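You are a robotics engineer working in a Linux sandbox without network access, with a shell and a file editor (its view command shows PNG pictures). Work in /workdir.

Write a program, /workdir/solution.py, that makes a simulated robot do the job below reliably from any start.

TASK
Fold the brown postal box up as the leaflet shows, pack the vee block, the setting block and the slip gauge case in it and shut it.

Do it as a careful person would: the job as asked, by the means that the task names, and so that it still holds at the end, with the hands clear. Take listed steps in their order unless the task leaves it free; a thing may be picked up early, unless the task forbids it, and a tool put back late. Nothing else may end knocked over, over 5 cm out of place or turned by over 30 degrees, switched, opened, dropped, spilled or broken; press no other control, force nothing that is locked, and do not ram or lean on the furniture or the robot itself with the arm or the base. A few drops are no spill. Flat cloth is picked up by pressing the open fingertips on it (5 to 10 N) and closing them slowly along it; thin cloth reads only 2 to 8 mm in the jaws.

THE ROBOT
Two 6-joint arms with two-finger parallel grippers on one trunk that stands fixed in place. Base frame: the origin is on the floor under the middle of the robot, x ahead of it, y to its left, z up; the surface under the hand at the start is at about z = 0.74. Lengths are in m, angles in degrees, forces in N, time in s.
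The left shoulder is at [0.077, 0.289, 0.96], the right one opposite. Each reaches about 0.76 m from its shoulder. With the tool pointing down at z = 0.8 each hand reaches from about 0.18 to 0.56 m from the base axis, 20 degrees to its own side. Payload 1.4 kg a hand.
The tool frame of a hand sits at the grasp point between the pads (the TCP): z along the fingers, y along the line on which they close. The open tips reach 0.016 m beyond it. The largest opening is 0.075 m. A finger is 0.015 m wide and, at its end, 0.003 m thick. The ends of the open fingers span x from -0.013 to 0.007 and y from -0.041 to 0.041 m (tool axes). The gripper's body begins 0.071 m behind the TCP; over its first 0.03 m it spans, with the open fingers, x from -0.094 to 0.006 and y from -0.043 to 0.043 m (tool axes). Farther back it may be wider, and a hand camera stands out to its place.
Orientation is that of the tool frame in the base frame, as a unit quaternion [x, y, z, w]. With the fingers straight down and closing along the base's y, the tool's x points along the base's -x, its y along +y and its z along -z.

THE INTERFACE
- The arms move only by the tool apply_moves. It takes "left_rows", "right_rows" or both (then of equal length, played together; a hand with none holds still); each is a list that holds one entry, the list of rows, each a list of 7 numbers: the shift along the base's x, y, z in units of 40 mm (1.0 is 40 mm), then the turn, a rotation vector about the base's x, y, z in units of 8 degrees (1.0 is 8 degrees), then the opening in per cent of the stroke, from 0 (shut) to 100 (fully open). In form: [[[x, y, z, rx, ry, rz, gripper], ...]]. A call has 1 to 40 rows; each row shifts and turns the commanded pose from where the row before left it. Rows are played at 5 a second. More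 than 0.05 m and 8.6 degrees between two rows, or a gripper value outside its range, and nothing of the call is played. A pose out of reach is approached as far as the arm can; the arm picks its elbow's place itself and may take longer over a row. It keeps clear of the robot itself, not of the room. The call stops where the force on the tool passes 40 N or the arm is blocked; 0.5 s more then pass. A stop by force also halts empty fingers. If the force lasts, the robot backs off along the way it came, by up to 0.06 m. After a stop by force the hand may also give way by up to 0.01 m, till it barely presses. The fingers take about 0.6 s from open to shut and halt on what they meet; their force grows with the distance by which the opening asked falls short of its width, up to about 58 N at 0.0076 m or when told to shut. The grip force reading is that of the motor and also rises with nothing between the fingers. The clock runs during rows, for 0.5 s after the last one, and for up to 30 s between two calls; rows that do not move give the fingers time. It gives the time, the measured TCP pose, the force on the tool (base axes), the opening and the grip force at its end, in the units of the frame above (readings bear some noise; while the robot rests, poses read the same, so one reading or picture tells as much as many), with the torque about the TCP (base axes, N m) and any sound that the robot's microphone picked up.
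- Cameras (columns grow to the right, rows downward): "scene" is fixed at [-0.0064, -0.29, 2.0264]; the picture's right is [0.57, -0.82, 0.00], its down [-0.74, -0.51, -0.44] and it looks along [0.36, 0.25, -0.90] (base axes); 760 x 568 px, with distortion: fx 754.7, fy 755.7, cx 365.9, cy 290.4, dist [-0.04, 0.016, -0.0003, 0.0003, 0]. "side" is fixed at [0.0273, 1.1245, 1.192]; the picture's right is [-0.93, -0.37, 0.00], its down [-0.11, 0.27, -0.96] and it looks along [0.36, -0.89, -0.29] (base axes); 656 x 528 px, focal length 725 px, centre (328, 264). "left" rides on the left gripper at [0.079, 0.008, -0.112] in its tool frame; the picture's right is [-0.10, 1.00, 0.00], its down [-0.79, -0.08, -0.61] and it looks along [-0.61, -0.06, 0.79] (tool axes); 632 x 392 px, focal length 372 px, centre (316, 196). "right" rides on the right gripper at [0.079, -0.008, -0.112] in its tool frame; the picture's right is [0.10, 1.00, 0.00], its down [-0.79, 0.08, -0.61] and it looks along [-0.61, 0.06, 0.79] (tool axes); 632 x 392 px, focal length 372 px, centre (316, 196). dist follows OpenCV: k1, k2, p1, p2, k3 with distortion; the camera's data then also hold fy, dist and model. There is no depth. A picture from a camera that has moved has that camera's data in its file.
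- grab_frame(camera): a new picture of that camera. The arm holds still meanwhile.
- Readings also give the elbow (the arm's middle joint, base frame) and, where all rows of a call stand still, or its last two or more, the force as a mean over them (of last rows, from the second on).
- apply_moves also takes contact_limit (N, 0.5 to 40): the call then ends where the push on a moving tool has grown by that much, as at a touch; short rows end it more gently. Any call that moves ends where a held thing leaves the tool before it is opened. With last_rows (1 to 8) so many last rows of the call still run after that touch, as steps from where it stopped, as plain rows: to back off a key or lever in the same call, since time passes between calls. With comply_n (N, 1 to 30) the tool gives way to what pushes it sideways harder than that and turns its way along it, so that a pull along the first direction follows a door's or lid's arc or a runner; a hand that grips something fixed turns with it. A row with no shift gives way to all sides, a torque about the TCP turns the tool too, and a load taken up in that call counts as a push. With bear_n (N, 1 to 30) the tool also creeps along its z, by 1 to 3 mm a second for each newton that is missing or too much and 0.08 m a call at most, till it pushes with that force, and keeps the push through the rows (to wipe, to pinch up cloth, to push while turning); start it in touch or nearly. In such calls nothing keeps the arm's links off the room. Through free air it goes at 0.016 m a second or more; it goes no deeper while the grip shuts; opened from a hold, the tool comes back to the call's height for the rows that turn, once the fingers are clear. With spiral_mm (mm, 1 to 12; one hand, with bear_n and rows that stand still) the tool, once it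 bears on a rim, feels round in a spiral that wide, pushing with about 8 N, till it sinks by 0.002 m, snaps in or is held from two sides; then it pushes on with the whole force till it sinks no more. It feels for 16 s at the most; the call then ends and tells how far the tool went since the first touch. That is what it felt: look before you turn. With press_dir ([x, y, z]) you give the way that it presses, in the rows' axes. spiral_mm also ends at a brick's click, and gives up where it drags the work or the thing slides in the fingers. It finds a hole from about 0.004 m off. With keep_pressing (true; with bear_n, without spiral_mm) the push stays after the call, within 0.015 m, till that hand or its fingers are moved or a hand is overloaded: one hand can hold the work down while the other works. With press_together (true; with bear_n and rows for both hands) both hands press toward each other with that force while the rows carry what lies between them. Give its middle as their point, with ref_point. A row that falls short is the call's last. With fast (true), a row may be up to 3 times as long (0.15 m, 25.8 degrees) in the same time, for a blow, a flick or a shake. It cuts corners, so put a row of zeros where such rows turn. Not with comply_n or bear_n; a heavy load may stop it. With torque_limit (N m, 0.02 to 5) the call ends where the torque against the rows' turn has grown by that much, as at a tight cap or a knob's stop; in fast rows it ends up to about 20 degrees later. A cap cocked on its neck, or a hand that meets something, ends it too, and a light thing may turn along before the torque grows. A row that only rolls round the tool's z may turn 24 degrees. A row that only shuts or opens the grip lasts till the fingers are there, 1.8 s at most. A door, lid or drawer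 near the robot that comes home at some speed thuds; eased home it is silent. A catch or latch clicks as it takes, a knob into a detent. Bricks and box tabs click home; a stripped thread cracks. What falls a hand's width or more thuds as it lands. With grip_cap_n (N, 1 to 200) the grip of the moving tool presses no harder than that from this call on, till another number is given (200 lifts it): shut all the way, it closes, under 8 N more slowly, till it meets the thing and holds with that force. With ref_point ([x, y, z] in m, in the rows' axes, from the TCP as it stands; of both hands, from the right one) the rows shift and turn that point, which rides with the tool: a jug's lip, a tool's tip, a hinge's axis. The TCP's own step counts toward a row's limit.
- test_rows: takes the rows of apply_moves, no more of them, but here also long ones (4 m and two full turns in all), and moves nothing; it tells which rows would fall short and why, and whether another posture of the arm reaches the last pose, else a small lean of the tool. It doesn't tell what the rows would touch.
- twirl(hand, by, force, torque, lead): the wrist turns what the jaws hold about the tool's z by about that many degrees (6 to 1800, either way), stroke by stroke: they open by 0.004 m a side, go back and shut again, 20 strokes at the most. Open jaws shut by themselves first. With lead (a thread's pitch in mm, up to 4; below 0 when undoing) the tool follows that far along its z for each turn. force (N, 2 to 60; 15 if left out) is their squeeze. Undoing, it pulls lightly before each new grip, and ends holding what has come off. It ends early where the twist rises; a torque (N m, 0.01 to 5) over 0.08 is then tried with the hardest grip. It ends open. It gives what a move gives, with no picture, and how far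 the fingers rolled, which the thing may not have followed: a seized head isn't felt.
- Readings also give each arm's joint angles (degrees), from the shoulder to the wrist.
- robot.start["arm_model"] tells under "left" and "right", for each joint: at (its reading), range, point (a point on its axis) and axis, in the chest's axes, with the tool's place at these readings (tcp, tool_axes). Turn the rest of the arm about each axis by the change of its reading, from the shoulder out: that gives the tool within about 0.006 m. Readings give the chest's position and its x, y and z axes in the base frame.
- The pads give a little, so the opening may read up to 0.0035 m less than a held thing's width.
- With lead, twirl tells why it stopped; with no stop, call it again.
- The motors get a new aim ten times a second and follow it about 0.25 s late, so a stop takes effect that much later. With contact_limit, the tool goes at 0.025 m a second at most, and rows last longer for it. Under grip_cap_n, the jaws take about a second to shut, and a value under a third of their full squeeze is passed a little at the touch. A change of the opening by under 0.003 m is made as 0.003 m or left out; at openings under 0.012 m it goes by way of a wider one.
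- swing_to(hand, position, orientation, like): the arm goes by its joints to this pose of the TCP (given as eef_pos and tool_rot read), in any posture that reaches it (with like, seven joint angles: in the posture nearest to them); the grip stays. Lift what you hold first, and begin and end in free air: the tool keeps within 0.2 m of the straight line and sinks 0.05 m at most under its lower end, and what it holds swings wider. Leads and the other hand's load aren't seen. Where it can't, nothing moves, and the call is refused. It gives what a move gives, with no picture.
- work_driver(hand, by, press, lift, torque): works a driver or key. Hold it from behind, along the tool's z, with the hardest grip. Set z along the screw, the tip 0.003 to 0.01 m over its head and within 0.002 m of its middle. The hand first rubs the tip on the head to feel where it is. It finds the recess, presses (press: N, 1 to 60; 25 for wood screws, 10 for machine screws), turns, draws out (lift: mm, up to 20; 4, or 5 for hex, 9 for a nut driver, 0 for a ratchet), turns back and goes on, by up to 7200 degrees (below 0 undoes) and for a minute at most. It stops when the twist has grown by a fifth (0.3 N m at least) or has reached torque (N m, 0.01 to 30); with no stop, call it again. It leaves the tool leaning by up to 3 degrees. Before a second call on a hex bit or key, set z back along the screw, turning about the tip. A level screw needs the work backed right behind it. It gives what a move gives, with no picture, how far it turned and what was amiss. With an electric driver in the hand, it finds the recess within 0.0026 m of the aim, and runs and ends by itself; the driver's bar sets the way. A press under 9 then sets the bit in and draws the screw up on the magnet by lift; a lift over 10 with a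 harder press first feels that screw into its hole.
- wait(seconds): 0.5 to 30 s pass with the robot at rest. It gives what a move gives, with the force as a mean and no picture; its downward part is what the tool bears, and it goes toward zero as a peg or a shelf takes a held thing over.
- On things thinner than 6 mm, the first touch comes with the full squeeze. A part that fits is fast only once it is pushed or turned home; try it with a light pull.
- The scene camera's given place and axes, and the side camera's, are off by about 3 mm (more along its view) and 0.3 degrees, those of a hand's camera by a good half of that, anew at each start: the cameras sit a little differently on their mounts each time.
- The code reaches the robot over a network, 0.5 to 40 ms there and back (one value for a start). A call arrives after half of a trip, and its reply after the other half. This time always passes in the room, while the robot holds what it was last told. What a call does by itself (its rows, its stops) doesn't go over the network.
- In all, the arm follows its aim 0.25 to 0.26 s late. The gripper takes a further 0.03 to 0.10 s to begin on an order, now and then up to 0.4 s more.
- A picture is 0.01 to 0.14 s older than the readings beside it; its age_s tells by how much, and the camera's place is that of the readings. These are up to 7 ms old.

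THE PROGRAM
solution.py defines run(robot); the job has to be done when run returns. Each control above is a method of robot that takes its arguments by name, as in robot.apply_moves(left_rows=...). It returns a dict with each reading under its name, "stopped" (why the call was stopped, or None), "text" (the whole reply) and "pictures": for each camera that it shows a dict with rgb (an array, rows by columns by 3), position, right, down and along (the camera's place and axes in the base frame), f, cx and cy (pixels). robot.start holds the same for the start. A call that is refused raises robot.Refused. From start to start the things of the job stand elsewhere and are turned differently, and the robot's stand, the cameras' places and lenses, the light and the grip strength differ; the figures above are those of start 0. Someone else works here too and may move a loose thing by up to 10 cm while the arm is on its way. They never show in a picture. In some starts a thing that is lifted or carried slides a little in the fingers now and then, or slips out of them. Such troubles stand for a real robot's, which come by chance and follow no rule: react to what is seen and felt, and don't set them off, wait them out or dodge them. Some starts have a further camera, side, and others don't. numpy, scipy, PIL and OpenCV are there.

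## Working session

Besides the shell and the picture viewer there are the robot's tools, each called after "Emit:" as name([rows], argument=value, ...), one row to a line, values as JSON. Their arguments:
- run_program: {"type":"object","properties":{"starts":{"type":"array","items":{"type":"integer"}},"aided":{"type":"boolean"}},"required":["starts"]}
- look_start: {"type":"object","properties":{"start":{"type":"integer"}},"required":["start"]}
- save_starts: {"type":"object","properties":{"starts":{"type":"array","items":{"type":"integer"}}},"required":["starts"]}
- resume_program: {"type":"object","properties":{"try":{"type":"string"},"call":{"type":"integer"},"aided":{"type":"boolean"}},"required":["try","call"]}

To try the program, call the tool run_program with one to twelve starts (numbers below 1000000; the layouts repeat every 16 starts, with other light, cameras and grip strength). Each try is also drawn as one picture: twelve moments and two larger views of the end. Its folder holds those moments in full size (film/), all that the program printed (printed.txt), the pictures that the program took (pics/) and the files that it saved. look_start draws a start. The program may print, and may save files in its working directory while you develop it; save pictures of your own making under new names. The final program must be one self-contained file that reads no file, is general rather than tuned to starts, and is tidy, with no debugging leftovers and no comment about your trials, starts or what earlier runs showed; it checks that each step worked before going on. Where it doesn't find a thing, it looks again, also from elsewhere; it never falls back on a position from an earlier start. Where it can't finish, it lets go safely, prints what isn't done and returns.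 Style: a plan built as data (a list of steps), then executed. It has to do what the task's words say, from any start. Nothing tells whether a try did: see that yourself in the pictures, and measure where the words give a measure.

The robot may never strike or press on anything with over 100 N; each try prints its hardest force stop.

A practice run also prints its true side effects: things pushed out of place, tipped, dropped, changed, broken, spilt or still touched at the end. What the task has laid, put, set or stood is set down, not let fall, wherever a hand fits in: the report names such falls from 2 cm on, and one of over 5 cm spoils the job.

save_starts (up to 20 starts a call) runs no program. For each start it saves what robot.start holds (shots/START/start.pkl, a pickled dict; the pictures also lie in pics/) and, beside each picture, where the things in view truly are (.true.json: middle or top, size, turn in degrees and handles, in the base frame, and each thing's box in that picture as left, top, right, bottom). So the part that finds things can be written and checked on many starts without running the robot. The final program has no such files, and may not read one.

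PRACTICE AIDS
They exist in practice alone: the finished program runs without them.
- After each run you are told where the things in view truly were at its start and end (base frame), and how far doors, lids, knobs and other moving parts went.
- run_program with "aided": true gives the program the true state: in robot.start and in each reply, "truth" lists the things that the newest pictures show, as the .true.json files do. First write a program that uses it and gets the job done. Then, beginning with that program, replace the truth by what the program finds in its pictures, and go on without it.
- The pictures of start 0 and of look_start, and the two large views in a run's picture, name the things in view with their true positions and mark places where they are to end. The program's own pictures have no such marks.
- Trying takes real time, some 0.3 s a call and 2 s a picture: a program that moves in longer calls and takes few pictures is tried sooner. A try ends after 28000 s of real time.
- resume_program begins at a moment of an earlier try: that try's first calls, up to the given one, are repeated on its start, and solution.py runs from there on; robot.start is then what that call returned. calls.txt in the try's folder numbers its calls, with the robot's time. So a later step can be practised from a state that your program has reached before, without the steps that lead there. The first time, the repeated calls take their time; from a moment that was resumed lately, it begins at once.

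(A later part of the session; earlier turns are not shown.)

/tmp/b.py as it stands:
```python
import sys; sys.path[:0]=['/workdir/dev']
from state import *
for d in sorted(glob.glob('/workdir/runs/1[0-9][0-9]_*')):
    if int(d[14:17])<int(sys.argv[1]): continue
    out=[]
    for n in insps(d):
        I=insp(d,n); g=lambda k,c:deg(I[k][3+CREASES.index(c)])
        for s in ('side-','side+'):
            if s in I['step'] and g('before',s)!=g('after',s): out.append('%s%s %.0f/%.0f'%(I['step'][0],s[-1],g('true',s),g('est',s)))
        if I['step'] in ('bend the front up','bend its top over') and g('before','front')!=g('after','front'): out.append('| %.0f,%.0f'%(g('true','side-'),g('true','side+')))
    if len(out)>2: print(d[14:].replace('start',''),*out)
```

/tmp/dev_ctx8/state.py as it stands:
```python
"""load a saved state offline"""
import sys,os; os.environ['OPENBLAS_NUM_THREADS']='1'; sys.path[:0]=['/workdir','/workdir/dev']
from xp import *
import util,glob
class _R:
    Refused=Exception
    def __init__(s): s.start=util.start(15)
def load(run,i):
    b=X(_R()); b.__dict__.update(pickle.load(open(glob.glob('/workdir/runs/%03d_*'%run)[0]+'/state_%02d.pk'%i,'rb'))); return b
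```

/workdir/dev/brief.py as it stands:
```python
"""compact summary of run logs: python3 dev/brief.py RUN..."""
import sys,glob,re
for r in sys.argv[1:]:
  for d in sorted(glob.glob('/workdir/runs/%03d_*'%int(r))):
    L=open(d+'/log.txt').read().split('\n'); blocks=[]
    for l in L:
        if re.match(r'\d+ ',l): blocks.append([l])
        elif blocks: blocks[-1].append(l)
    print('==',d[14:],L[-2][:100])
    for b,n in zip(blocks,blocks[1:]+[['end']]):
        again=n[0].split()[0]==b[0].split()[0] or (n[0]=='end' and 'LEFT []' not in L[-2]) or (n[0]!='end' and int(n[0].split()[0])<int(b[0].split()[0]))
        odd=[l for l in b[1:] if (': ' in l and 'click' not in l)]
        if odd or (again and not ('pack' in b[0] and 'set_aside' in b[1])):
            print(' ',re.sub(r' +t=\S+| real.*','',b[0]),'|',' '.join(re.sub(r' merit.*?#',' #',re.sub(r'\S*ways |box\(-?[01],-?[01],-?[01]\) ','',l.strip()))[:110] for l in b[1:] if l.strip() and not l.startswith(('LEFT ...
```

Emit:
run_program(starts=[22,26,17,19,23,24], aided=true)

```text
start 22: the program ran to its end; ended at 1455 s after 740 calls; force stops 0; side effects: none; picture: runs/143_start22/film.png
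truly, at the start (base frame, m): brown postal box middle [0.359, 0.158, 0.741], turned -47.0 degrees; vee block middle [0.534, 0.017, 0.752], turned -32.0 degrees; brown postal box inside top [0.36, 0.159, 0.743], turned -47.0 degrees; setting block middle [0.544, -0.197, 0.75], turned 86.0 degrees; slip gauge case middle [0.636, 0.139, 0.751], turned 136.0 degrees; brown postal box back wall middle [0.425, 0.22, 0.741], turned to -0.0 degrees (shut 90.0, open 0.0); brown postal box left back ear middle [0.357, 0.293, 0.741], turned to 0.0 degrees (shut 90.0, open 0.0); brown postal box left side middle [0.29, 0.232, 0.741], turned to 0.0 degrees (shut 90.0, open 0.0); brown postal box right front ear middle [0.36, 0.022, 0.741], turned to 0.0 degrees (shut 90.0, open 0.0); brown postal box lid middle [0.488, 0.278, 0.741], turned to 0.0 degrees (shut 90.0, open 0.0); brown postal box right back ear middle [0.493, 0.146, 0.741], turned to 0.0 degrees (shut 90.0, open 0.0); brown postal box left lid wing middle [0.428, 0.346, 0.741], turned to 0.0 degrees (shut 90.0, open 0.0); brown postal box right side middle [0.427, 0.084, 0.741], turned to 0.0 degrees (shut 90.0, open 0.0); brown postal box front wall middle [0.292, 0.096, 0.741], turned to -0.0 degrees (shut 90.0, open 0.0); brown postal box left front ear middle [0.223, 0.169, 0.741], turned to 0.0 degrees (shut 90.0, open 0.0); brown postal box inner wall middle [0.26, 0.066, 0.741], turned to 0.0 degrees (shut 90.0, open 0.0)
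truly, at the end (base frame, m): brown postal box middle [0.286, 0.118, 0.754], turned 15.0 degrees; vee block middle [0.32, 0.081, 0.76], turned -75.0 degrees; brown postal box inside top [0.286, 0.119, 0.756], turned 15.0 degrees; setting block middle [0.26, 0.065, 0.758], turned 15.0 degrees; slip gauge case middle [0.201, 0.184, 0.751], turned -81.0 degrees; brown postal box lid flap middle [0.241, 0.287, 0.91], turned to 68.4 degrees (shut 90.0, open 0.0); brown postal box right lid wing middle [0.326, 0.263, 0.857], turned to 94.0 degrees (shut 90.0, open 0.0); brown postal box lid middle [0.25, 0.252, 0.846], turned to 2.5 degrees (shut 90.0, open 0.0); brown postal box left lid wing middle [0.176, 0.223, 0.857], turned to 80.1 degrees (shut 90.0, open 0.0); brown postal box right back ear middle [0.327, 0.197, 0.786], turned to 83.4 degrees (shut 90.0, open 0.0); brown postal box back wall middle [0.264, 0.198, 0.782], turned to 36.7 degrees (shut 90.0, open 0.0); brown postal box left back ear middle [0.211, 0.166, 0.786], turned to 83.4 degrees (shut 90.0, open 0.0); box leaflet middle [0.583, 0.497, 0.873], turned -49.0 degrees; brown postal box right side middle [0.366, 0.135, 0.773], turned to 89.0 degrees (shut 90.0, open 0.0); brown postal box left side middle [0.208, 0.093, 0.773], turned to 88.8 degrees (shut 90.0, open 0.0); brown postal box right front ear middle [0.361, 0.064, 0.761], turned to 89.5 degrees (shut 90.0, open 0.0)
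truly, parts that move: brown postal box back wall turns from 90 (shut) to 0 (open) degrees: -0 at the start, -0.1 to 81.2 on the way, 36.7 at the end; brown postal box left back ear turns from 90 (shut) to 0 (open) degrees: 0 at the start, -36.6 to 88.8 on the way, 83.4 at the end; brown postal box left side turns from 90 (shut) to 0 (open) degrees: 0 at the start, -0.1 to 150.7 on the way, 88.8 at the end; brown postal box right front ear turns from 90 (shut) to 0 (open) degrees: 0 at the start, -33.8 to 90 on the way, 89.5 at the end; brown postal box lid turns from 90 (shut) to 0 (open) degrees: 0 at the start, -0.6 to 11.2 on the way, 2.5 at the end; brown postal box right back ear turns from 90 (shut) to 0 (open) degrees: 0 at the start, -29.5 to 84.5 on the way, 83.4 at the end; brown postal box left lid wing turns from 90 (shut) to 0 (open) degrees: 0 at the start, 0 to 160.3 on the way, 80.1 at the end; brown postal box right side turns from 90 (shut) to 0 (open) degrees: 0 at the start, 0 to 147.3 on the way, 89 at the end
left: ['pack the slip gauge case']

start 26: the program ran to its end; ended at 1298 s after 586 calls; force stops 3, the hardest at 40 N; side effects: none; picture: runs/143_start26/film.png
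truly, at the start (base frame, m): brown postal box middle [0.454, 0.24, 0.741], turned -18.0 degrees; vee block middle [0.722, 0.026, 0.752], turned 140.0 degrees; brown postal box inside top [0.455, 0.242, 0.743], turned -18.0 degrees; setting block middle [0.466, -0.09, 0.75], turned 66.0 degrees; slip gauge case middle [0.558, 0.012, 0.751], turned 5.0 degrees; brown postal box left front ear middle [0.33, 0.184, 0.741], turned to 0.0 degrees (shut 90.0, open 0.0); brown postal box left side middle [0.358, 0.271, 0.741], turned to 0.0 degrees (shut 90.0, open 0.0); brown postal box front wall middle [0.426, 0.154, 0.741], turned to -0.0 degrees (shut 90.0, open 0.0); brown postal box wall top middle [0.419, 0.132, 0.741], turned to 0.0 degrees (shut 90.0, open 0.0); brown postal box inner wall middle [0.412, 0.112, 0.741], turned to 0.0 degrees (shut 90.0, open 0.0); brown postal box left back ear middle [0.387, 0.357, 0.741], turned to 0.0 degrees (shut 90.0, open 0.0); brown postal box back wall middle [0.482, 0.326, 0.741], turned to -0.0 degrees (shut 90.0, open 0.0); brown postal box right front ear middle [0.521, 0.122, 0.741], turned to 0.0 degrees (shut 90.0, open 0.0); brown postal box right side middle [0.55, 0.209, 0.741], turned to 0.0 degrees (shut 90.0, open 0.0); brown postal box left lid wing middle [0.423, 0.438, 0.741], turned to 0.0 degrees (shut 90.0, open 0.0); brown postal box right back ear middle [0.577, 0.295, 0.741], turned to 0.0 degrees (shut 90.0, open 0.0)
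truly, at the end (base frame, m): brown postal box middle [0.461, 0.075, 0.741], turned -14.0 degrees; vee block middle [0.655, -0.027, 0.752], turned 39.0 degrees; brown postal box inside top [0.461, 0.076, 0.743], turned -14.0 degrees; setting block middle [0.543, -0.174, 0.75], turned 14.0 degrees; slip gauge case middle [0.616, -0.115, 0.751], turned 19.0 degrees; brown postal box left lid wing middle [0.422, 0.238, 0.817], turned to 90.4 degrees (shut 90.0, open 0.0); brown postal box lid flap middle [0.51, 0.276, 0.859], turned to 58.3 degrees (shut 90.0, open 0.0); brown postal box lid middle [0.498, 0.226, 0.804], turned to 1.1 degrees (shut 90.0, open 0.0); brown postal box left back ear middle [0.419, 0.157, 0.761], turned to 84.0 degrees (shut 90.0, open 0.0); brown postal box right lid wing middle [0.571, 0.201, 0.817], turned to 90.2 degrees (shut 90.0, open 0.0); brown postal box back wall middle [0.482, 0.159, 0.753], turned to 36.1 degrees (shut 90.0, open 0.0); brown postal box left side middle [0.382, 0.094, 0.761], turned to 89.5 degrees (shut 90.0, open 0.0); brown postal box wall top middle [0.445, 0.008, 0.78], turned to 89.7 degrees (shut 90.0, open 0.0); brown postal box left front ear middle [0.388, 0.022, 0.761], turned to 89.5 degrees (shut 90.0, open 0.0); brown postal box front wall middle [0.444, 0.005, 0.761], turned to 89.2 degrees (shut 90.0, open 0.0); brown postal box right back ear middle [0.536, 0.129, 0.761], turned to 83.9 degrees (shut 90.0, open 0.0)
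truly, parts that move: brown postal box left front ear turns from 90 (shut) to 0 (open) degrees: 0 at the start, -28.9 to 117.4 on the way, 89.5 at the end; brown postal box left side turns from 90 (shut) to 0 (open) degrees: 0 at the start, -0.1 to 149.5 on the way, 89.5 at the end; brown postal box front wall turns from 90 (shut) to 0 (open) degrees: -0 at the start, -0.1 to 90.8 on the way, 89.2 at the end; brown postal box wall top turns from 90 (shut) to 0 (open) degrees: 0 at the start, 0 to 97.8 on the way, 89.7 at the end; brown postal box inner wall turns from 90 (shut) to 0 (open) degrees: 0 at the start, 0 to 111.8 on the way, 89.3 at the end; brown postal box left back ear turns from 90 (shut) to 0 (open) degrees: 0 at the start, -32.1 to 89 on the way, 84 at the end; brown postal box back wall turns from 90 (shut) to 0 (open) degrees: -0 at the start, -0.2 to 84.7 on the way, 36.1 at the end; brown postal box right front ear turns from 90 (shut) to 0 (open) degrees: 0 at the start, -77.9 to 90 on the way, 89.5 at the end
left: ['pack the vee block']

start 17: the program ran to its end; ended at 1177 s after 533 calls; force stops 1, the hardest at 40 N; side effects: none; picture: runs/143_start17/film.png
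truly, at the start (base frame, m): brown postal box middle [0.343, 0.082, 0.741], turned 138.0 degrees; vee block middle [0.474, 0.008, 0.752], turned 50.0 degrees; brown postal box inside top [0.342, 0.08, 0.743], turned 138.0 degrees; setting block middle [0.447, -0.17, 0.75], turned 129.0 degrees; slip gauge case middle [0.571, -0.044, 0.751], turned 41.0 degrees; brown postal box left lid wing middle [0.291, -0.112, 0.741], turned to 0.0 degrees (shut 90.0, open 0.0); brown postal box right side middle [0.268, 0.149, 0.741], turned to 0.0 degrees (shut 90.0, open 0.0); brown postal box left back ear middle [0.358, -0.052, 0.741], turned to 0.0 degrees (shut 90.0, open 0.0); brown postal box right front ear middle [0.329, 0.217, 0.741], turned to 0.0 degrees (shut 90.0, open 0.0); brown postal box lid middle [0.225, -0.05, 0.741], turned to -0.0 degrees (shut 90.0, open 0.0); brown postal box front wall middle [0.403, 0.149, 0.741], turned to -0.0 degrees (shut 90.0, open 0.0); brown postal box right back ear middle [0.208, 0.082, 0.741], turned to 0.0 degrees (shut 90.0, open 0.0); brown postal box lid flap middle [0.171, -0.11, 0.741], turned to -0.0 degrees (shut 90.0, open 0.0); brown postal box wall top middle [0.418, 0.166, 0.741], turned to 0.0 degrees (shut 90.0, open 0.0); brown postal box back wall middle [0.282, 0.014, 0.741], turned to -0.0 degrees (shut 90.0, open 0.0); brown postal box inner wall middle [0.433, 0.182, 0.741], turned to 0.0 degrees (shut 90.0, open 0.0)
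truly, at the end (base frame, m): brown postal box middle [0.398, 0.067, 0.741], turned -14.0 degrees; vee block middle [0.426, 0.033, 0.755], turned 76.0 degrees; brown postal box inside top [0.398, 0.068, 0.743], turned -14.0 degrees; setting block middle [0.36, 0.05, 0.753], turned 166.0 degrees; slip gauge case middle [0.404, 0.1, 0.754], turned -14.0 degrees; brown postal box left back ear middle [0.356, 0.147, 0.76], turned to 89.3 degrees (shut 90.0, open 0.0); box leaflet middle [0.606, 0.417, 0.873], turned -43.0 degrees; brown postal box back wall middle [0.415, 0.137, 0.761], turned to 86.9 degrees (shut 90.0, open 0.0); brown postal box left lid wing middle [0.325, 0.09, 0.762], turned to 93.5 degrees (shut 90.0, open 0.0); brown postal box left side middle [0.319, 0.086, 0.761], turned to 90.3 degrees (shut 90.0, open 0.0); brown postal box wall top middle [0.381, 0.0, 0.779], turned to 90.7 degrees (shut 90.0, open 0.0); brown postal box front wall middle [0.38, -0.003, 0.761], turned to 89.2 degrees (shut 90.0, open 0.0); brown postal box right back ear middle [0.472, 0.119, 0.76], turned to 89.3 degrees (shut 90.0, open 0.0); brown postal box lid middle [0.399, 0.073, 0.776], turned to 95.9 degrees (shut 90.0, open 0.0); brown postal box left front ear middle [0.325, 0.014, 0.76], turned to 89.5 degrees (shut 90.0, open 0.0); brown postal box inner wall middle [0.382, 0.004, 0.761], turned to 88.3 degrees (shut 90.0, open 0.0)
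truly, parts that move: brown postal box left lid wing turns from 90 (shut) to 0 (open) degrees: 0 at the start, 0 to 163.5 on the way, 93.5 at the end; brown postal box right side turns from 90 (shut) to 0 (open) degrees: 0 at the start, 0 to 151.9 on the way, 90 at the end; brown postal box left back ear turns from 90 (shut) to 0 (open) degrees: 0 at the start, -30.7 to 89.3 on the way, 89.3 at the end; brown postal box right front ear turns from 90 (shut) to 0 (open) degrees: 0 at the start, -39 to 93.1 on the way, 89.5 at the end; brown postal box lid turns from 90 (shut) to 0 (open) degrees: -0 at the start, -1 to 95.9 on the way, 95.9 at the end; brown postal box front wall turns from 90 (shut) to 0 (open) degrees: -0 at the start, -0 to 90.8 on the way, 89.2 at the end; brown postal box right back ear turns from 90 (shut) to 0 (open) degrees: 0 at the start, -36.2 to 89.3 on the way, 89.3 at the end; brown postal box lid flap turns from 90 (shut) to 0 (open) degrees: -0 at the start, -1.4 to 96.5 on the way, 83.4 at the end
left: []

start 19: the program ran to its end; ended at 1080 s after 503 calls; force stops 2, the hardest at 42 N; side effects: none; picture: runs/143_start19/film.png
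truly, at the start (base frame, m): brown postal box middle [0.397, 0.093, 0.741], turned -73.0 degrees; vee block middle [0.354, -0.113, 0.752], turned 177.0 degrees; brown postal box inside top [0.398, 0.093, 0.743], turned -73.0 degrees; setting block middle [0.438, -0.135, 0.75], turned -26.0 degrees; slip gauge case middle [0.566, -0.158, 0.751], turned -71.0 degrees; brown postal box left front ear middle [0.28, 0.162, 0.741], turned to -0.0 degrees (shut 90.0, open 0.0); brown postal box front wall middle [0.31, 0.066, 0.741], turned to -0.0 degrees (shut 90.0, open 0.0); brown postal box wall top middle [0.288, 0.06, 0.741], turned to -0.0 degrees (shut 90.0, open 0.0); brown postal box inner wall middle [0.267, 0.054, 0.741], turned to -0.0 degrees (shut 90.0, open 0.0); brown postal box right front ear middle [0.338, -0.03, 0.741], turned to 0.0 degrees (shut 90.0, open 0.0); brown postal box left side middle [0.368, 0.189, 0.741], turned to 0.0 degrees (shut 90.0, open 0.0); brown postal box right side middle [0.426, -0.004, 0.741], turned to 0.0 degrees (shut 90.0, open 0.0); brown postal box left back ear middle [0.454, 0.215, 0.741], turned to 0.0 degrees (shut 90.0, open 0.0); brown postal box back wall middle [0.484, 0.119, 0.741], turned to -0.0 degrees (shut 90.0, open 0.0); brown postal box right back ear middle [0.512, 0.022, 0.741], turned to 0.0 degrees (shut 90.0, open 0.0); brown postal box left lid wing middle [0.542, 0.231, 0.741], turned to 0.0 degrees (shut 90.0, open 0.0)
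truly, at the end (base frame, m): brown postal box middle [0.436, 0.075, 0.741], turned -13.0 degrees; vee block middle [0.463, 0.045, 0.755], turned -103.0 degrees; brown postal box inside top [0.436, 0.076, 0.743], turned -13.0 degrees; setting block middle [0.399, 0.054, 0.753], turned -13.0 degrees; slip gauge case middle [0.445, 0.109, 0.754], turned -13.0 degrees; brown postal box left back ear middle [0.394, 0.155, 0.76], turned to 89.3 degrees (shut 90.0, open 0.0); brown postal box back wall middle [0.453, 0.145, 0.761], turned to 86.9 degrees (shut 90.0, open 0.0); brown postal box left lid wing middle [0.363, 0.097, 0.762], turned to 93.6 degrees (shut 90.0, open 0.0); brown postal box left side middle [0.357, 0.093, 0.761], turned to 90.4 degrees (shut 90.0, open 0.0); brown postal box lid middle [0.438, 0.081, 0.776], turned to 95.8 degrees (shut 90.0, open 0.0); brown postal box wall top middle [0.42, 0.008, 0.779], turned to 91.0 degrees (shut 90.0, open 0.0); brown postal box right back ear middle [0.51, 0.127, 0.76], turned to 89.3 degrees (shut 90.0, open 0.0); brown postal box left front ear middle [0.364, 0.021, 0.76], turned to 89.5 degrees (shut 90.0, open 0.0); brown postal box front wall middle [0.419, 0.005, 0.761], turned to 89.2 degrees (shut 90.0, open 0.0); brown postal box inner wall middle [0.421, 0.012, 0.761], turned to 88.0 degrees (shut 90.0, open 0.0); brown postal box lid flap middle [0.422, 0.016, 0.758], turned to 83.5 degrees (shut 90.0, open 0.0)
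truly, parts that move: brown postal box left front ear turns from 90 (shut) to 0 (open) degrees: -0 at the start, -69.2 to 90 on the way, 89.5 at the end; brown postal box front wall turns from 90 (shut) to 0 (open) degrees: -0 at the start, -0 to 90.8 on the way, 89.2 at the end; brown postal box wall top turns from 90 (shut) to 0 (open) degrees: -0 at the start, -0 to 97.8 on the way, 91 at the end; brown postal box inner wall turns from 90 (shut) to 0 (open) degrees: -0 at the start, -0 to 111.7 on the way, 88 at the end; brown postal box right front ear turns from 90 (shut) to 0 (open) degrees: 0 at the start, -42.3 to 90 on the way, 89.5 at the end; brown postal box left side turns from 90 (shut) to 0 (open) degrees: 0 at the start, 0 to 157.6 on the way, 90.4 at the end; brown postal box right side turns from 90 (shut) to 0 (open) degrees: 0 at the start, 0 to 152.6 on the way, 90.1 at the end; brown postal box left back ear turns from 90 (shut) to 0 (open) degrees: 0 at the start, -70.5 to 89.3 on the way, 89.3 at the end
left: []

start 23: the program ran to its end; ended at 1133 s after 510 calls; force stops 0; side effects: none; picture: runs/143_start23/film.png
truly, at the start (base frame, m): brown postal box middle [0.376, 0.185, 0.741], turned -56.0 degrees; vee block middle [0.565, -0.147, 0.752], turned -65.0 degrees; brown postal box inside top [0.377, 0.186, 0.743], turned -56.0 degrees; setting block middle [0.505, -0.09, 0.75], turned 25.0 degrees; slip gauge case middle [0.554, 0.016, 0.751], turned 26.0 degrees; brown postal box left back ear middle [0.394, 0.318, 0.741], turned to 0.0 degrees (shut 90.0, open 0.0); brown postal box left side middle [0.319, 0.268, 0.741], turned to 0.0 degrees (shut 90.0, open 0.0); brown postal box back wall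 middle [0.451, 0.236, 0.741], turned to -0.0 degrees (shut 90.0, open 0.0); brown postal box left lid wing middle [0.472, 0.361, 0.741], turned to 0.0 degrees (shut 90.0, open 0.0); brown postal box left front ear middle [0.243, 0.216, 0.741], turned to 0.0 degrees (shut 90.0, open 0.0); brown postal box lid middle [0.521, 0.284, 0.741], turned to 0.0 degrees (shut 90.0, open 0.0); brown postal box front wall middle [0.301, 0.134, 0.741], turned to -0.0 degrees (shut 90.0, open 0.0); brown postal box wall top middle [0.282, 0.121, 0.741], turned to 0.0 degrees (shut 90.0, open 0.0); brown postal box right back ear middle [0.507, 0.153, 0.741], turned to 0.0 degrees (shut 90.0, open 0.0); brown postal box right side middle [0.432, 0.102, 0.741], turned to 0.0 degrees (shut 90.0, open 0.0); brown postal box inner wall middle [0.264, 0.109, 0.741], turned to 0.0 degrees (shut 90.0, open 0.0)
truly, at the end (base frame, m): brown postal box middle [0.438, 0.072, 0.741], turned -13.0 degrees; vee block middle [0.467, 0.037, 0.755], turned -103.0 degrees; brown postal box inside top [0.438, 0.074, 0.743], turned -13.0 degrees; setting block middle [0.4, 0.05, 0.753], turned -13.0 degrees; slip gauge case middle [0.45, 0.104, 0.754], turned -13.0 degrees; brown postal box left back ear middle [0.395, 0.153, 0.76], turned to 89.3 degrees (shut 90.0, open 0.0); brown postal box back wall middle [0.454, 0.143, 0.761], turned to 86.9 degrees (shut 90.0, open 0.0); brown postal box left lid wing middle [0.364, 0.095, 0.762], turned to 91.0 degrees (shut 90.0, open 0.0); brown postal box left side middle [0.358, 0.091, 0.761], turned to 90.3 degrees (shut 90.0, open 0.0); brown postal box wall top middle [0.422, 0.006, 0.779], turned to 92.2 degrees (shut 90.0, open 0.0); brown postal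 box lid middle [0.439, 0.079, 0.776], turned to 95.9 degrees (shut 90.0, open 0.0); brown postal box left front ear middle [0.365, 0.019, 0.76], turned to 89.5 degrees (shut 90.0, open 0.0); brown postal box front wall middle [0.421, 0.002, 0.761], turned to 89.2 degrees (shut 90.0, open 0.0); brown postal box right back ear middle [0.511, 0.125, 0.76], turned to 89.2 degrees (shut 90.0, open 0.0); brown postal box inner wall middle [0.423, 0.009, 0.76], turned to 86.8 degrees (shut 90.0, open 0.0); brown postal box lid flap middle [0.424, 0.014, 0.758], turned to 83.4 degrees (shut 90.0, open 0.0)
truly, parts that move: brown postal box left back ear turns from 90 (shut) to 0 (open) degrees: 0 at the start, -39.1 to 89.3 on the way, 89.3 at the end; brown postal box left side turns from 90 (shut) to 0 (open) degrees: 0 at the start, 0 to 151.6 on the way, 90.3 at the end; brown postal box back wall turns from 90 (shut) to 0 (open) degrees: -0 at the start, -0.1 to 90.7 on the way, 86.9 at the end; brown postal box left lid wing turns from 90 (shut) to 0 (open) degrees: 0 at the start, -0.1 to 156.6 on the way, 91 at the end; brown postal box left front ear turns from 90 (shut) to 0 (open) degrees: 0 at the start, -35.7 to 92.7 on the way, 89.5 at the end; brown postal box lid turns from 90 (shut) to 0 (open) degrees: 0 at the start, -0.2 to 95.9 on the way, 95.9 at the end; brown postal box front wall turns from 90 (shut) to 0 (open) degrees: -0 at the start, -0 to 90.8 on the way, 89.2 at the end; brown postal box wall top turns from 90 (shut) to 0 (open) degrees: 0 at the start, 0 to 98 on the way, 92.2 at the end
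left: []

start 24: the program ran to its end; ended at 1248 s after 580 calls; force stops 1, the hardest at 40 N; side effects: none; picture: runs/143_start24/film.png
truly, at the start (base frame, m): brown postal box middle [0.4, 0.185, 0.741], turned 11.0 degrees; vee block middle [0.441, -0.069, 0.752], turned -178.0 degrees; brown postal box inside top [0.4, 0.187, 0.743], turned 11.0 degrees; setting block middle [0.628, 0.002, 0.75], turned -154.0 degrees; slip gauge case middle [0.62, 0.161, 0.751], turned 163.0 degrees; brown postal box left back ear middle [0.285, 0.255, 0.741], turned to 0.0 degrees (shut 90.0, open 0.0); brown postal box back wall middle [0.383, 0.274, 0.741], turned to -0.0 degrees (shut 90.0, open 0.0); brown postal box left side middle [0.301, 0.166, 0.741], turned to 0.0 degrees (shut 90.0, open 0.0); brown postal box left lid wing middle [0.277, 0.344, 0.741], turned to 0.0 degrees (shut 90.0, open 0.0); brown postal box lid middle [0.367, 0.358, 0.741], turned to 0.0 degrees (shut 90.0, open 0.0); brown postal box left front ear middle [0.318, 0.076, 0.741], turned to 0.0 degrees (shut 90.0, open 0.0); brown postal box right back ear middle [0.482, 0.292, 0.741], turned to 0.0 degrees (shut 90.0, open 0.0); brown postal box front wall middle [0.417, 0.096, 0.741], turned to -0.0 degrees (shut 90.0, open 0.0); brown postal box lid flap middle [0.352, 0.438, 0.741], turned to 0.0 degrees (shut 90.0, open 0.0); brown postal box right lid wing middle [0.456, 0.378, 0.741], turned to 0.0 degrees (shut 90.0, open 0.0); brown postal box right side middle [0.499, 0.204, 0.741], turned to 0.0 degrees (shut 90.0, open 0.0)
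truly, at the end (base frame, m): brown postal box middle [0.399, 0.092, 0.741], turned -14.0 degrees; vee block middle [0.431, 0.061, 0.755], turned 78.0 degrees; brown postal box inside top [0.4, 0.094, 0.743], turned -14.0 degrees; setting block middle [0.356, 0.074, 0.753], turned 166.0 degrees; slip gauge case middle [0.408, 0.127, 0.754], turned 166.0 degrees; brown postal box left back ear middle [0.357, 0.173, 0.76], turned to 89.2 degrees (shut 90.0, open 0.0); box leaflet middle [0.582, 0.471, 0.873], turned -46.0 degrees; brown postal box back wall middle [0.417, 0.163, 0.761], turned to 86.9 degrees (shut 90.0, open 0.0); brown postal box left lid wing middle [0.326, 0.116, 0.762], turned to 92.0 degrees (shut 90.0, open 0.0); brown postal box left side middle [0.32, 0.112, 0.761], turned to 89.6 degrees (shut 90.0, open 0.0); brown postal box lid middle [0.401, 0.099, 0.776], turned to 95.6 degrees (shut 90.0, open 0.0); brown postal box right back ear middle [0.474, 0.145, 0.76], turned to 89.2 degrees (shut 90.0, open 0.0); brown postal box wall top middle [0.383, 0.026, 0.779], turned to 89.4 degrees (shut 90.0, open 0.0); brown postal box front wall middle [0.382, 0.023, 0.761], turned to 89.2 degrees (shut 90.0, open 0.0); brown postal box left front ear middle [0.326, 0.04, 0.76], turned to 89.5 degrees (shut 90.0, open 0.0); brown postal box right lid wing middle [0.474, 0.079, 0.762], turned to 93.5 degrees (shut 90.0, open 0.0)
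truly, parts that move: brown postal box left back ear turns from 90 (shut) to 0 (open) degrees: 0 at the start, -37.2 to 90.1 on the way, 89.2 at the end; brown postal box back wall turns from 90 (shut) to 0 (open) degrees: -0 at the start, -0.2 to 90.7 on the way, 86.9 at the end; brown postal box left side turns from 90 (shut) to 0 (open) degrees: 0 at the start, -0.9 to 150.9 on the way, 89.6 at the end; brown postal box left lid wing turns from 90 (shut) to 0 (open) degrees: 0 at the start, 0 to 159 on the way, 92 at the end; brown postal box lid turns from 90 (shut) to 0 (open) degrees: 0 at the start, -0.9 to 95.6 on the way, 95.6 at the end; brown postal box left front ear turns from 90 (shut) to 0 (open) degrees: 0 at the start, -33.8 to 92.6 on the way, 89.5 at the end; brown postal box right back ear turns from 90 (shut) to 0 (open) degrees: 0 at the start, -29.4 to 89.2 on the way, 89.2 at the end; brown postal box front wall turns from 90 (shut) to 0 (open) degrees: -0 at the start, -0 to 90.8 on the way, 89.2 at the end
left: []
```

```bash
cd /workdir; python3 dev/brief.py 143 | grep -v "click, click => " | cut -c1-260; python3 /tmp/b.py 143; cp /tmp/b.py dev/sides.py
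```

```text
== 143_start17 LEFT [] t=1177 real=1508
  1 lift the back ear- call=25 | shifts.by_grip right vee block room 30 #153 (344,83,138) (474,7,142) -> (536,-217,99) move_box.by_touch right room 25 #0 (344,83,138) lift the back ear-: stopped in row 4 (right hand): the force on the tool passed its limit at 
  7 fold the side+ over call=143 | right room 16 #2 (388,105,132) => i53 box(-9,0,0) s+=66 peak 11
  20 turn the wing- in call=358 | left room 12 #89 (400,72,15) sight v128 corr (1,3,0) => i129 box(2,2,1) w-=68 peak 21 | err w-+6
  24 crease the wing+ call=411 | left room 12 #24 (403,98,19) => i145 box(-49,2,-4) w+=46 peak 22
  24 crease the wing+ call=423 | left room 4 #16 (356,83,16) => i149 box(-33,-6,1) peak 22
== 143_start19 LEFT [] t=1079 real=1364
  4 crease the side- call=63 | left room 16 #10 (399,84,-68) crease the side-: stopped in row 13 (left hand): the force on the tool passed its limit at 40 N (the readings  => i28 box(23,1,4) s-=90 fe-=-36 be-=-14 peak 27 | err s--5
  7 fold the side+ over call=116 | left room 30 #15 (421,190,-54) => i45 box(-20,2,-1) s+=62 peak 10
  16 roll the inner wall over call=260 | move_box.by_grip left room 26 #100 (424,138,0) => i101 peak 8 right room 18 #0 (439,90,15) TEXT heard: click, click roll the inner wall over: stopped in row 2 (right hand): the force on the tool passed its limit at 42 N
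  25 pack the vee block call=402 | move_box.by_grip left room 23 #14 (435,69,19) => i147 box(-3,4,1) peak 9 left vee block room 18 #90 (438,74,-13) sight v151 corr (1,-5,0) => i152 peak 14 lies at (30,-20,177) v155
  25 pack the vee block call=431 | lies at (31,-20,180) v156 left vee block room 21 #94 (438,75,-13) pack the vee block: the vee block is gone from its place => i158 peak 7
  27 pack the slip gauge case call=458 | shifts.by_grip right slip gauge case room 12 #83 (439,75,-13) (566,-156,109) -> (524,-158,18)
== 143_start22 LEFT ['pack the slip gauge case'] t=1454 real=1796
  3 fold the side- over call=61 | left room 21 #14 (360,113,-39) => i29 box(8,0,0) s-=64 peak 10
  23 crease the wing- call=369 | left room 19 #5 (403,97,26) => i131 box(3,-1,-3) w-=63 peak 20
  23 crease the wing- call=380 | left room 17 #15 (406,97,22) => i135 box(1,-1,-2) w-=85 peak 21
  27 pack the slip gauge case call=469 | shifts.by_push left slip gauge case room 22 #111 (399,93,-13) (0,35) (643,142,137) -> (605,167,135)
  27 pack the slip gauge case call=478 | shifts.by_grip left slip gauge case room 3 #31 (399,93,-13) sight v167 corr (-1,-4,-2) pack the slip gauge case: out of reach of the left hand TEXT left hand out of reach, approached as far as the arm can: row 5 (row 5:
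  27 pack the slip gauge case call=498 | shifts.by_push right slip gauge case room 3 #144 (384,97,-2) (90,35) (264,187,56) -> (221,189,-99)
  27 pack the slip gauge case call=507 | shifts.by_push left slip gauge case room 9 #143 (384,97,-2) (90,35) (224,192,83) -> (221,189,-99)
  27 pack the slip gauge case call=516 | shifts.by_push left slip gauge case room 8 #163 (384,97,-2) (90,35) (224,192,82) -> (201,184,-81)
  27 pack the slip gauge case call=525 | pack the slip gauge case: the slip gauge case is not in sight => i188 box(-94,16,17) bk=37 peak 25
  27 pack the slip gauge case call=549 | pack the slip gauge case: the slip gauge case is not in sight => i202 box(-1,-4,1) peak 9 | err bk+15 fl-53
  27 pack the slip gauge case call=573 | pack the slip gauge case: the slip gauge case is not in sight => i216 peak 9 | err bk+15 fl-53
  27 pack the slip gauge case call=597 | TEXT the right forearm leant on something, up to 38 N TEXT hardest press of base, trunk or arm so far: 31 N pack the slip gauge case: stopped in row 8 (right hand): the arm was blocked (forearm on something outside); t 
  27 pack the slip gauge case call=620 | TEXT hardest press of base, trunk or arm so far: 31 N TEXT hardest press of base, trunk or arm so far: 31 N TEXT hardest press of base, trunk or arm so far: 31 N TEXT hardest press of base, trunk or arm so far: 31 N TEX
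  27 pack the slip gauge case call=645 | TEXT hardest press of base, trunk or arm so far: 31 N TEXT hardest press of base, trunk or arm so far: 31 N TEXT hardest press of base, trunk or arm so far: 31 N TEXT hardest press of base, trunk or arm so far: 31 N TEX
  27 pack the slip gauge case call=669 | TEXT hardest press of base, trunk or arm so far: 31 N TEXT hardest press of base, trunk or arm so far: 31 N TEXT hardest press of base, trunk or arm so far: 31 N TEXT hardest press of base, trunk or arm so far: 31 N TEX
  27 pack the slip gauge case call=693 | TEXT hardest press of base, trunk or arm so far: 31 N TEXT hardest press of base, trunk or arm so far: 31 N TEXT hardest press of base, trunk or arm so far: 31 N TEXT hardest press of base, trunk or arm so far: 31 N TEX
  27 pack the slip gauge case call=717 | TEXT hardest press of base, trunk or arm so far: 31 N TEXT hardest press of base, trunk or arm so far: 31 N TEXT hardest press of base, trunk or arm so far: 31 N TEXT hardest press of base, trunk or arm so far: 31 N TEX
== 143_start23 LEFT [] t=1133 real=1457
  1 lift the back ear- call=25 | shifts.by_grip right slip gauge case room 5 #36 (377,186,-56) (555,15,27) -> (637,-79,21) move_box.by_touch left room 30 #0 (377,186,-56) => i20 box(-9,8,4) peak 13 left room 14 #18 (382,82,-52) => i24 be-=45 peak 25
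  3 fold the side- over call=93 | right room 18 #12 (382,80,-50) => i36 box(11,1,1) s-=64 peak 12 | err s--5
  7 fold the side+ over call=152 | left room 27 #15 (395,65,-48) => i56 box(-49,7,-5) peak 11
  27 pack the slip gauge case call=473 | shifts.by_push right slip gauge case room 16 #91 (439,71,-13) (0,110) (639,-76,201) -> (525,-121,21)
== 143_start24 LEFT [] t=1248 real=1582
  1 lift the back ear- call=25 | left room 18 #26 (400,187,11) => i16 peak 24 | err be-+6
  1 lift the back ear- call=40 | left room 19 #26 (401,188,11) => i20 peak 25 | err be-+6
  1 lift the back ear- call=53 | left room 16 #30 (401,188,11) => i24 peak 25 | err be-+6
  7 fold the side+ over call=195 | left room 21 #15 (380,91,-54) => i68 box(-18,2,-1) s+=63 peak 10
  15 bend its top over call=335 | right room 19 #4 (408,70,24) sight v116 corr (3,1,-0) bend its top over: stopped in row 40 (right hand): the force on the tool passed its limit at 40 N (the reading => i117 box(2,2,1) s-=90 fe-=86 fr=51 tp=50 in=23 peak 22
  26 pack the setting block call=501 | shifts.by_push right setting block room 17 #133 (402,93,-13) sight v168 corr (1,4,0) (195,110) (635,12,27) -> (543,-70,-149)
  27 pack the slip gauge case call=534 | shifts.by_push right slip gauge case room 17 #91 (402,93,-13) sight v177 corr (0,-4,-3) (0,110) (647,-86,199) -> (529,-125,-160)
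  28 shut the lid call=564 | left room 20 #10 (402,93,-13) shut the lid: the box has been moved => i186 peak 7
== 143_start26 LEFT ['pack the vee block'] t=1298 real=1480
  8 crease the side+ call=130 | left room 24 #15 (394,155,-55) => i54 box(-17,0,0) s+=87 be+=-21 peak 25
  16 roll the inner wall over call=301 | right room 16 #0 (407,144,23) roll the inner wall over: stopped in row 2 (right hand): the force on the tool passed its limit at 40 N (the r => i111 box(2,2,0) fe-=90 fr=90 tp=77 in=102 peak 24 | err tp+13 in-12
  20 turn the wing- in call=358 | move_box.by_grip left room 27 #14 (414,142,24) => i128 box(3,-2,1) peak 6 left room 16 #71 (443,69,21) => i132 w-=72 peak 19
  25 pack the vee block call=442 | move_box.by_grip left room 31 #14 (430,90,20) => i159 box(1,3,1) peak 6 shifts.by_push left vee block room 3 #79 (461,72,-13) (195,110) (725,25,48) -> (691,-30,173)
  25 pack the vee block call=459 | shifts.by_push left vee block room 20 #93 (461,72,-13) sight v166 corr (8,-1,1) (255,35) (699,-30,-7) -> (682,-54,155)
  25 pack the vee block call=467 | shifts.by_push right vee block room 4 #51 (461,72,-13) sight v169 corr (3,1,1) pack the vee block: stopped in row 4 (right hand): the force on the tool passed its limit at 40 N (the reading => i170 peak 13
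  25 pack the vee block call=482 | shifts.by_push right vee block room 9 #51 (462,73,-14) sight v174 corr (5,-1,1) (0,70) (682,-53,150) -> (611,-17,149)
  25 pack the vee block call=491 | shifts.by_push right vee block room 17 #105 (462,73,-14) sight v177 corr (3,0,1) (90,35) (613,-15,-30) -> (626,11,168)
  25 pack the vee block call=499 | shifts.by_push right vee block room 16 #71 (462,73,-14) sight v180 corr (3,0,-1) (270,35) (628,13,-12) -> (618,-29,167)
  25 pack the vee block call=508 | shifts.by_push right vee block room 18 #105 (462,73,-14) sight v183 corr (3,0,-1) (90,35) (620,-27,-13) -> (626,-4,178)
  25 pack the vee block call=516 | shifts.by_push right vee block room 15 #87 (462,73,-14) sight v186 corr (4,0,2) (150,35) (629,-2,179) -> (654,-12,167)
  25 pack the vee block call=525 | shifts.by_push right vee block room 5 #71 (462,73,-14) sight v189 corr (3,0,0) pack the vee block: stopped in row 4 (right hand): the force on the tool passed its limit at 40 N (the reading => i190 box(0,2,0) peak 14
  25 pack the vee block call=541 | shifts.by_push right vee block room 9 #51 (462,75,-14) (0,35) (653,-11,164) -> (610,-4,163)
  25 pack the vee block call=550 | shifts.by_push right vee block room 17 #171 (462,75,-14) sight v197 corr (5,3,2) (180,35) (614,1,164) -> (635,-13,149)
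  25 pack the vee block call=559 | shifts.by_push right vee block room 22 #151 (462,75,-14) sight v200 corr (6,3,2) (0,35) (640,-9,-31) -> (662,-29,139)
  25 pack the vee block call=568 | shifts.by_push right vee block room 17 #71 (462,75,-14) sight v203 corr (3,1,-1) (0,35) (664,-27,138) -> (633,-5,134)
  25 pack the vee block call=577 | shifts.by_push right vee block room 13 #105 (462,75,-14) (180,35) (635,-1,134) -> (655,-27,129)
143_17 h- 52/53 f- 71/69 c- 88/87 h+ 53/49 f+ 66/61 f+ 74/71 c+ 91/87 | 88,88 | 88,91
143_19 h- 52/47 f- 67/62 c- 90/85 h+ 52/49 f+ 62/57 f+ 73/68 c+ 91/89 | 89,90 | 90,90
143_22 h- 52/52 f- 64/61 f- 73/70 c- 90/86 h+ 52/52 f+ 64/62 c+ 86/87 | 90,86 | 90,86
143_23 h- 52/48 f- 64/59 f- 74/69 c- 91/87 h+ 52/51 f+ 52/51 f+ 69/64 c+ 90/86 | 90,88 | 90,90
143_24 h- 52/52 f- 67/65 c- 89/88 h+ 52/52 f+ 63/59 f+ 71/68 c+ 87/87 | 88,87 | 90,88
143_26 h- 52/51 f- 67/64 c- 87/85 h+ 52/49 f+ 70/66 c+ 87/83 c+ 95/91 | 84,91 | 88,90
```

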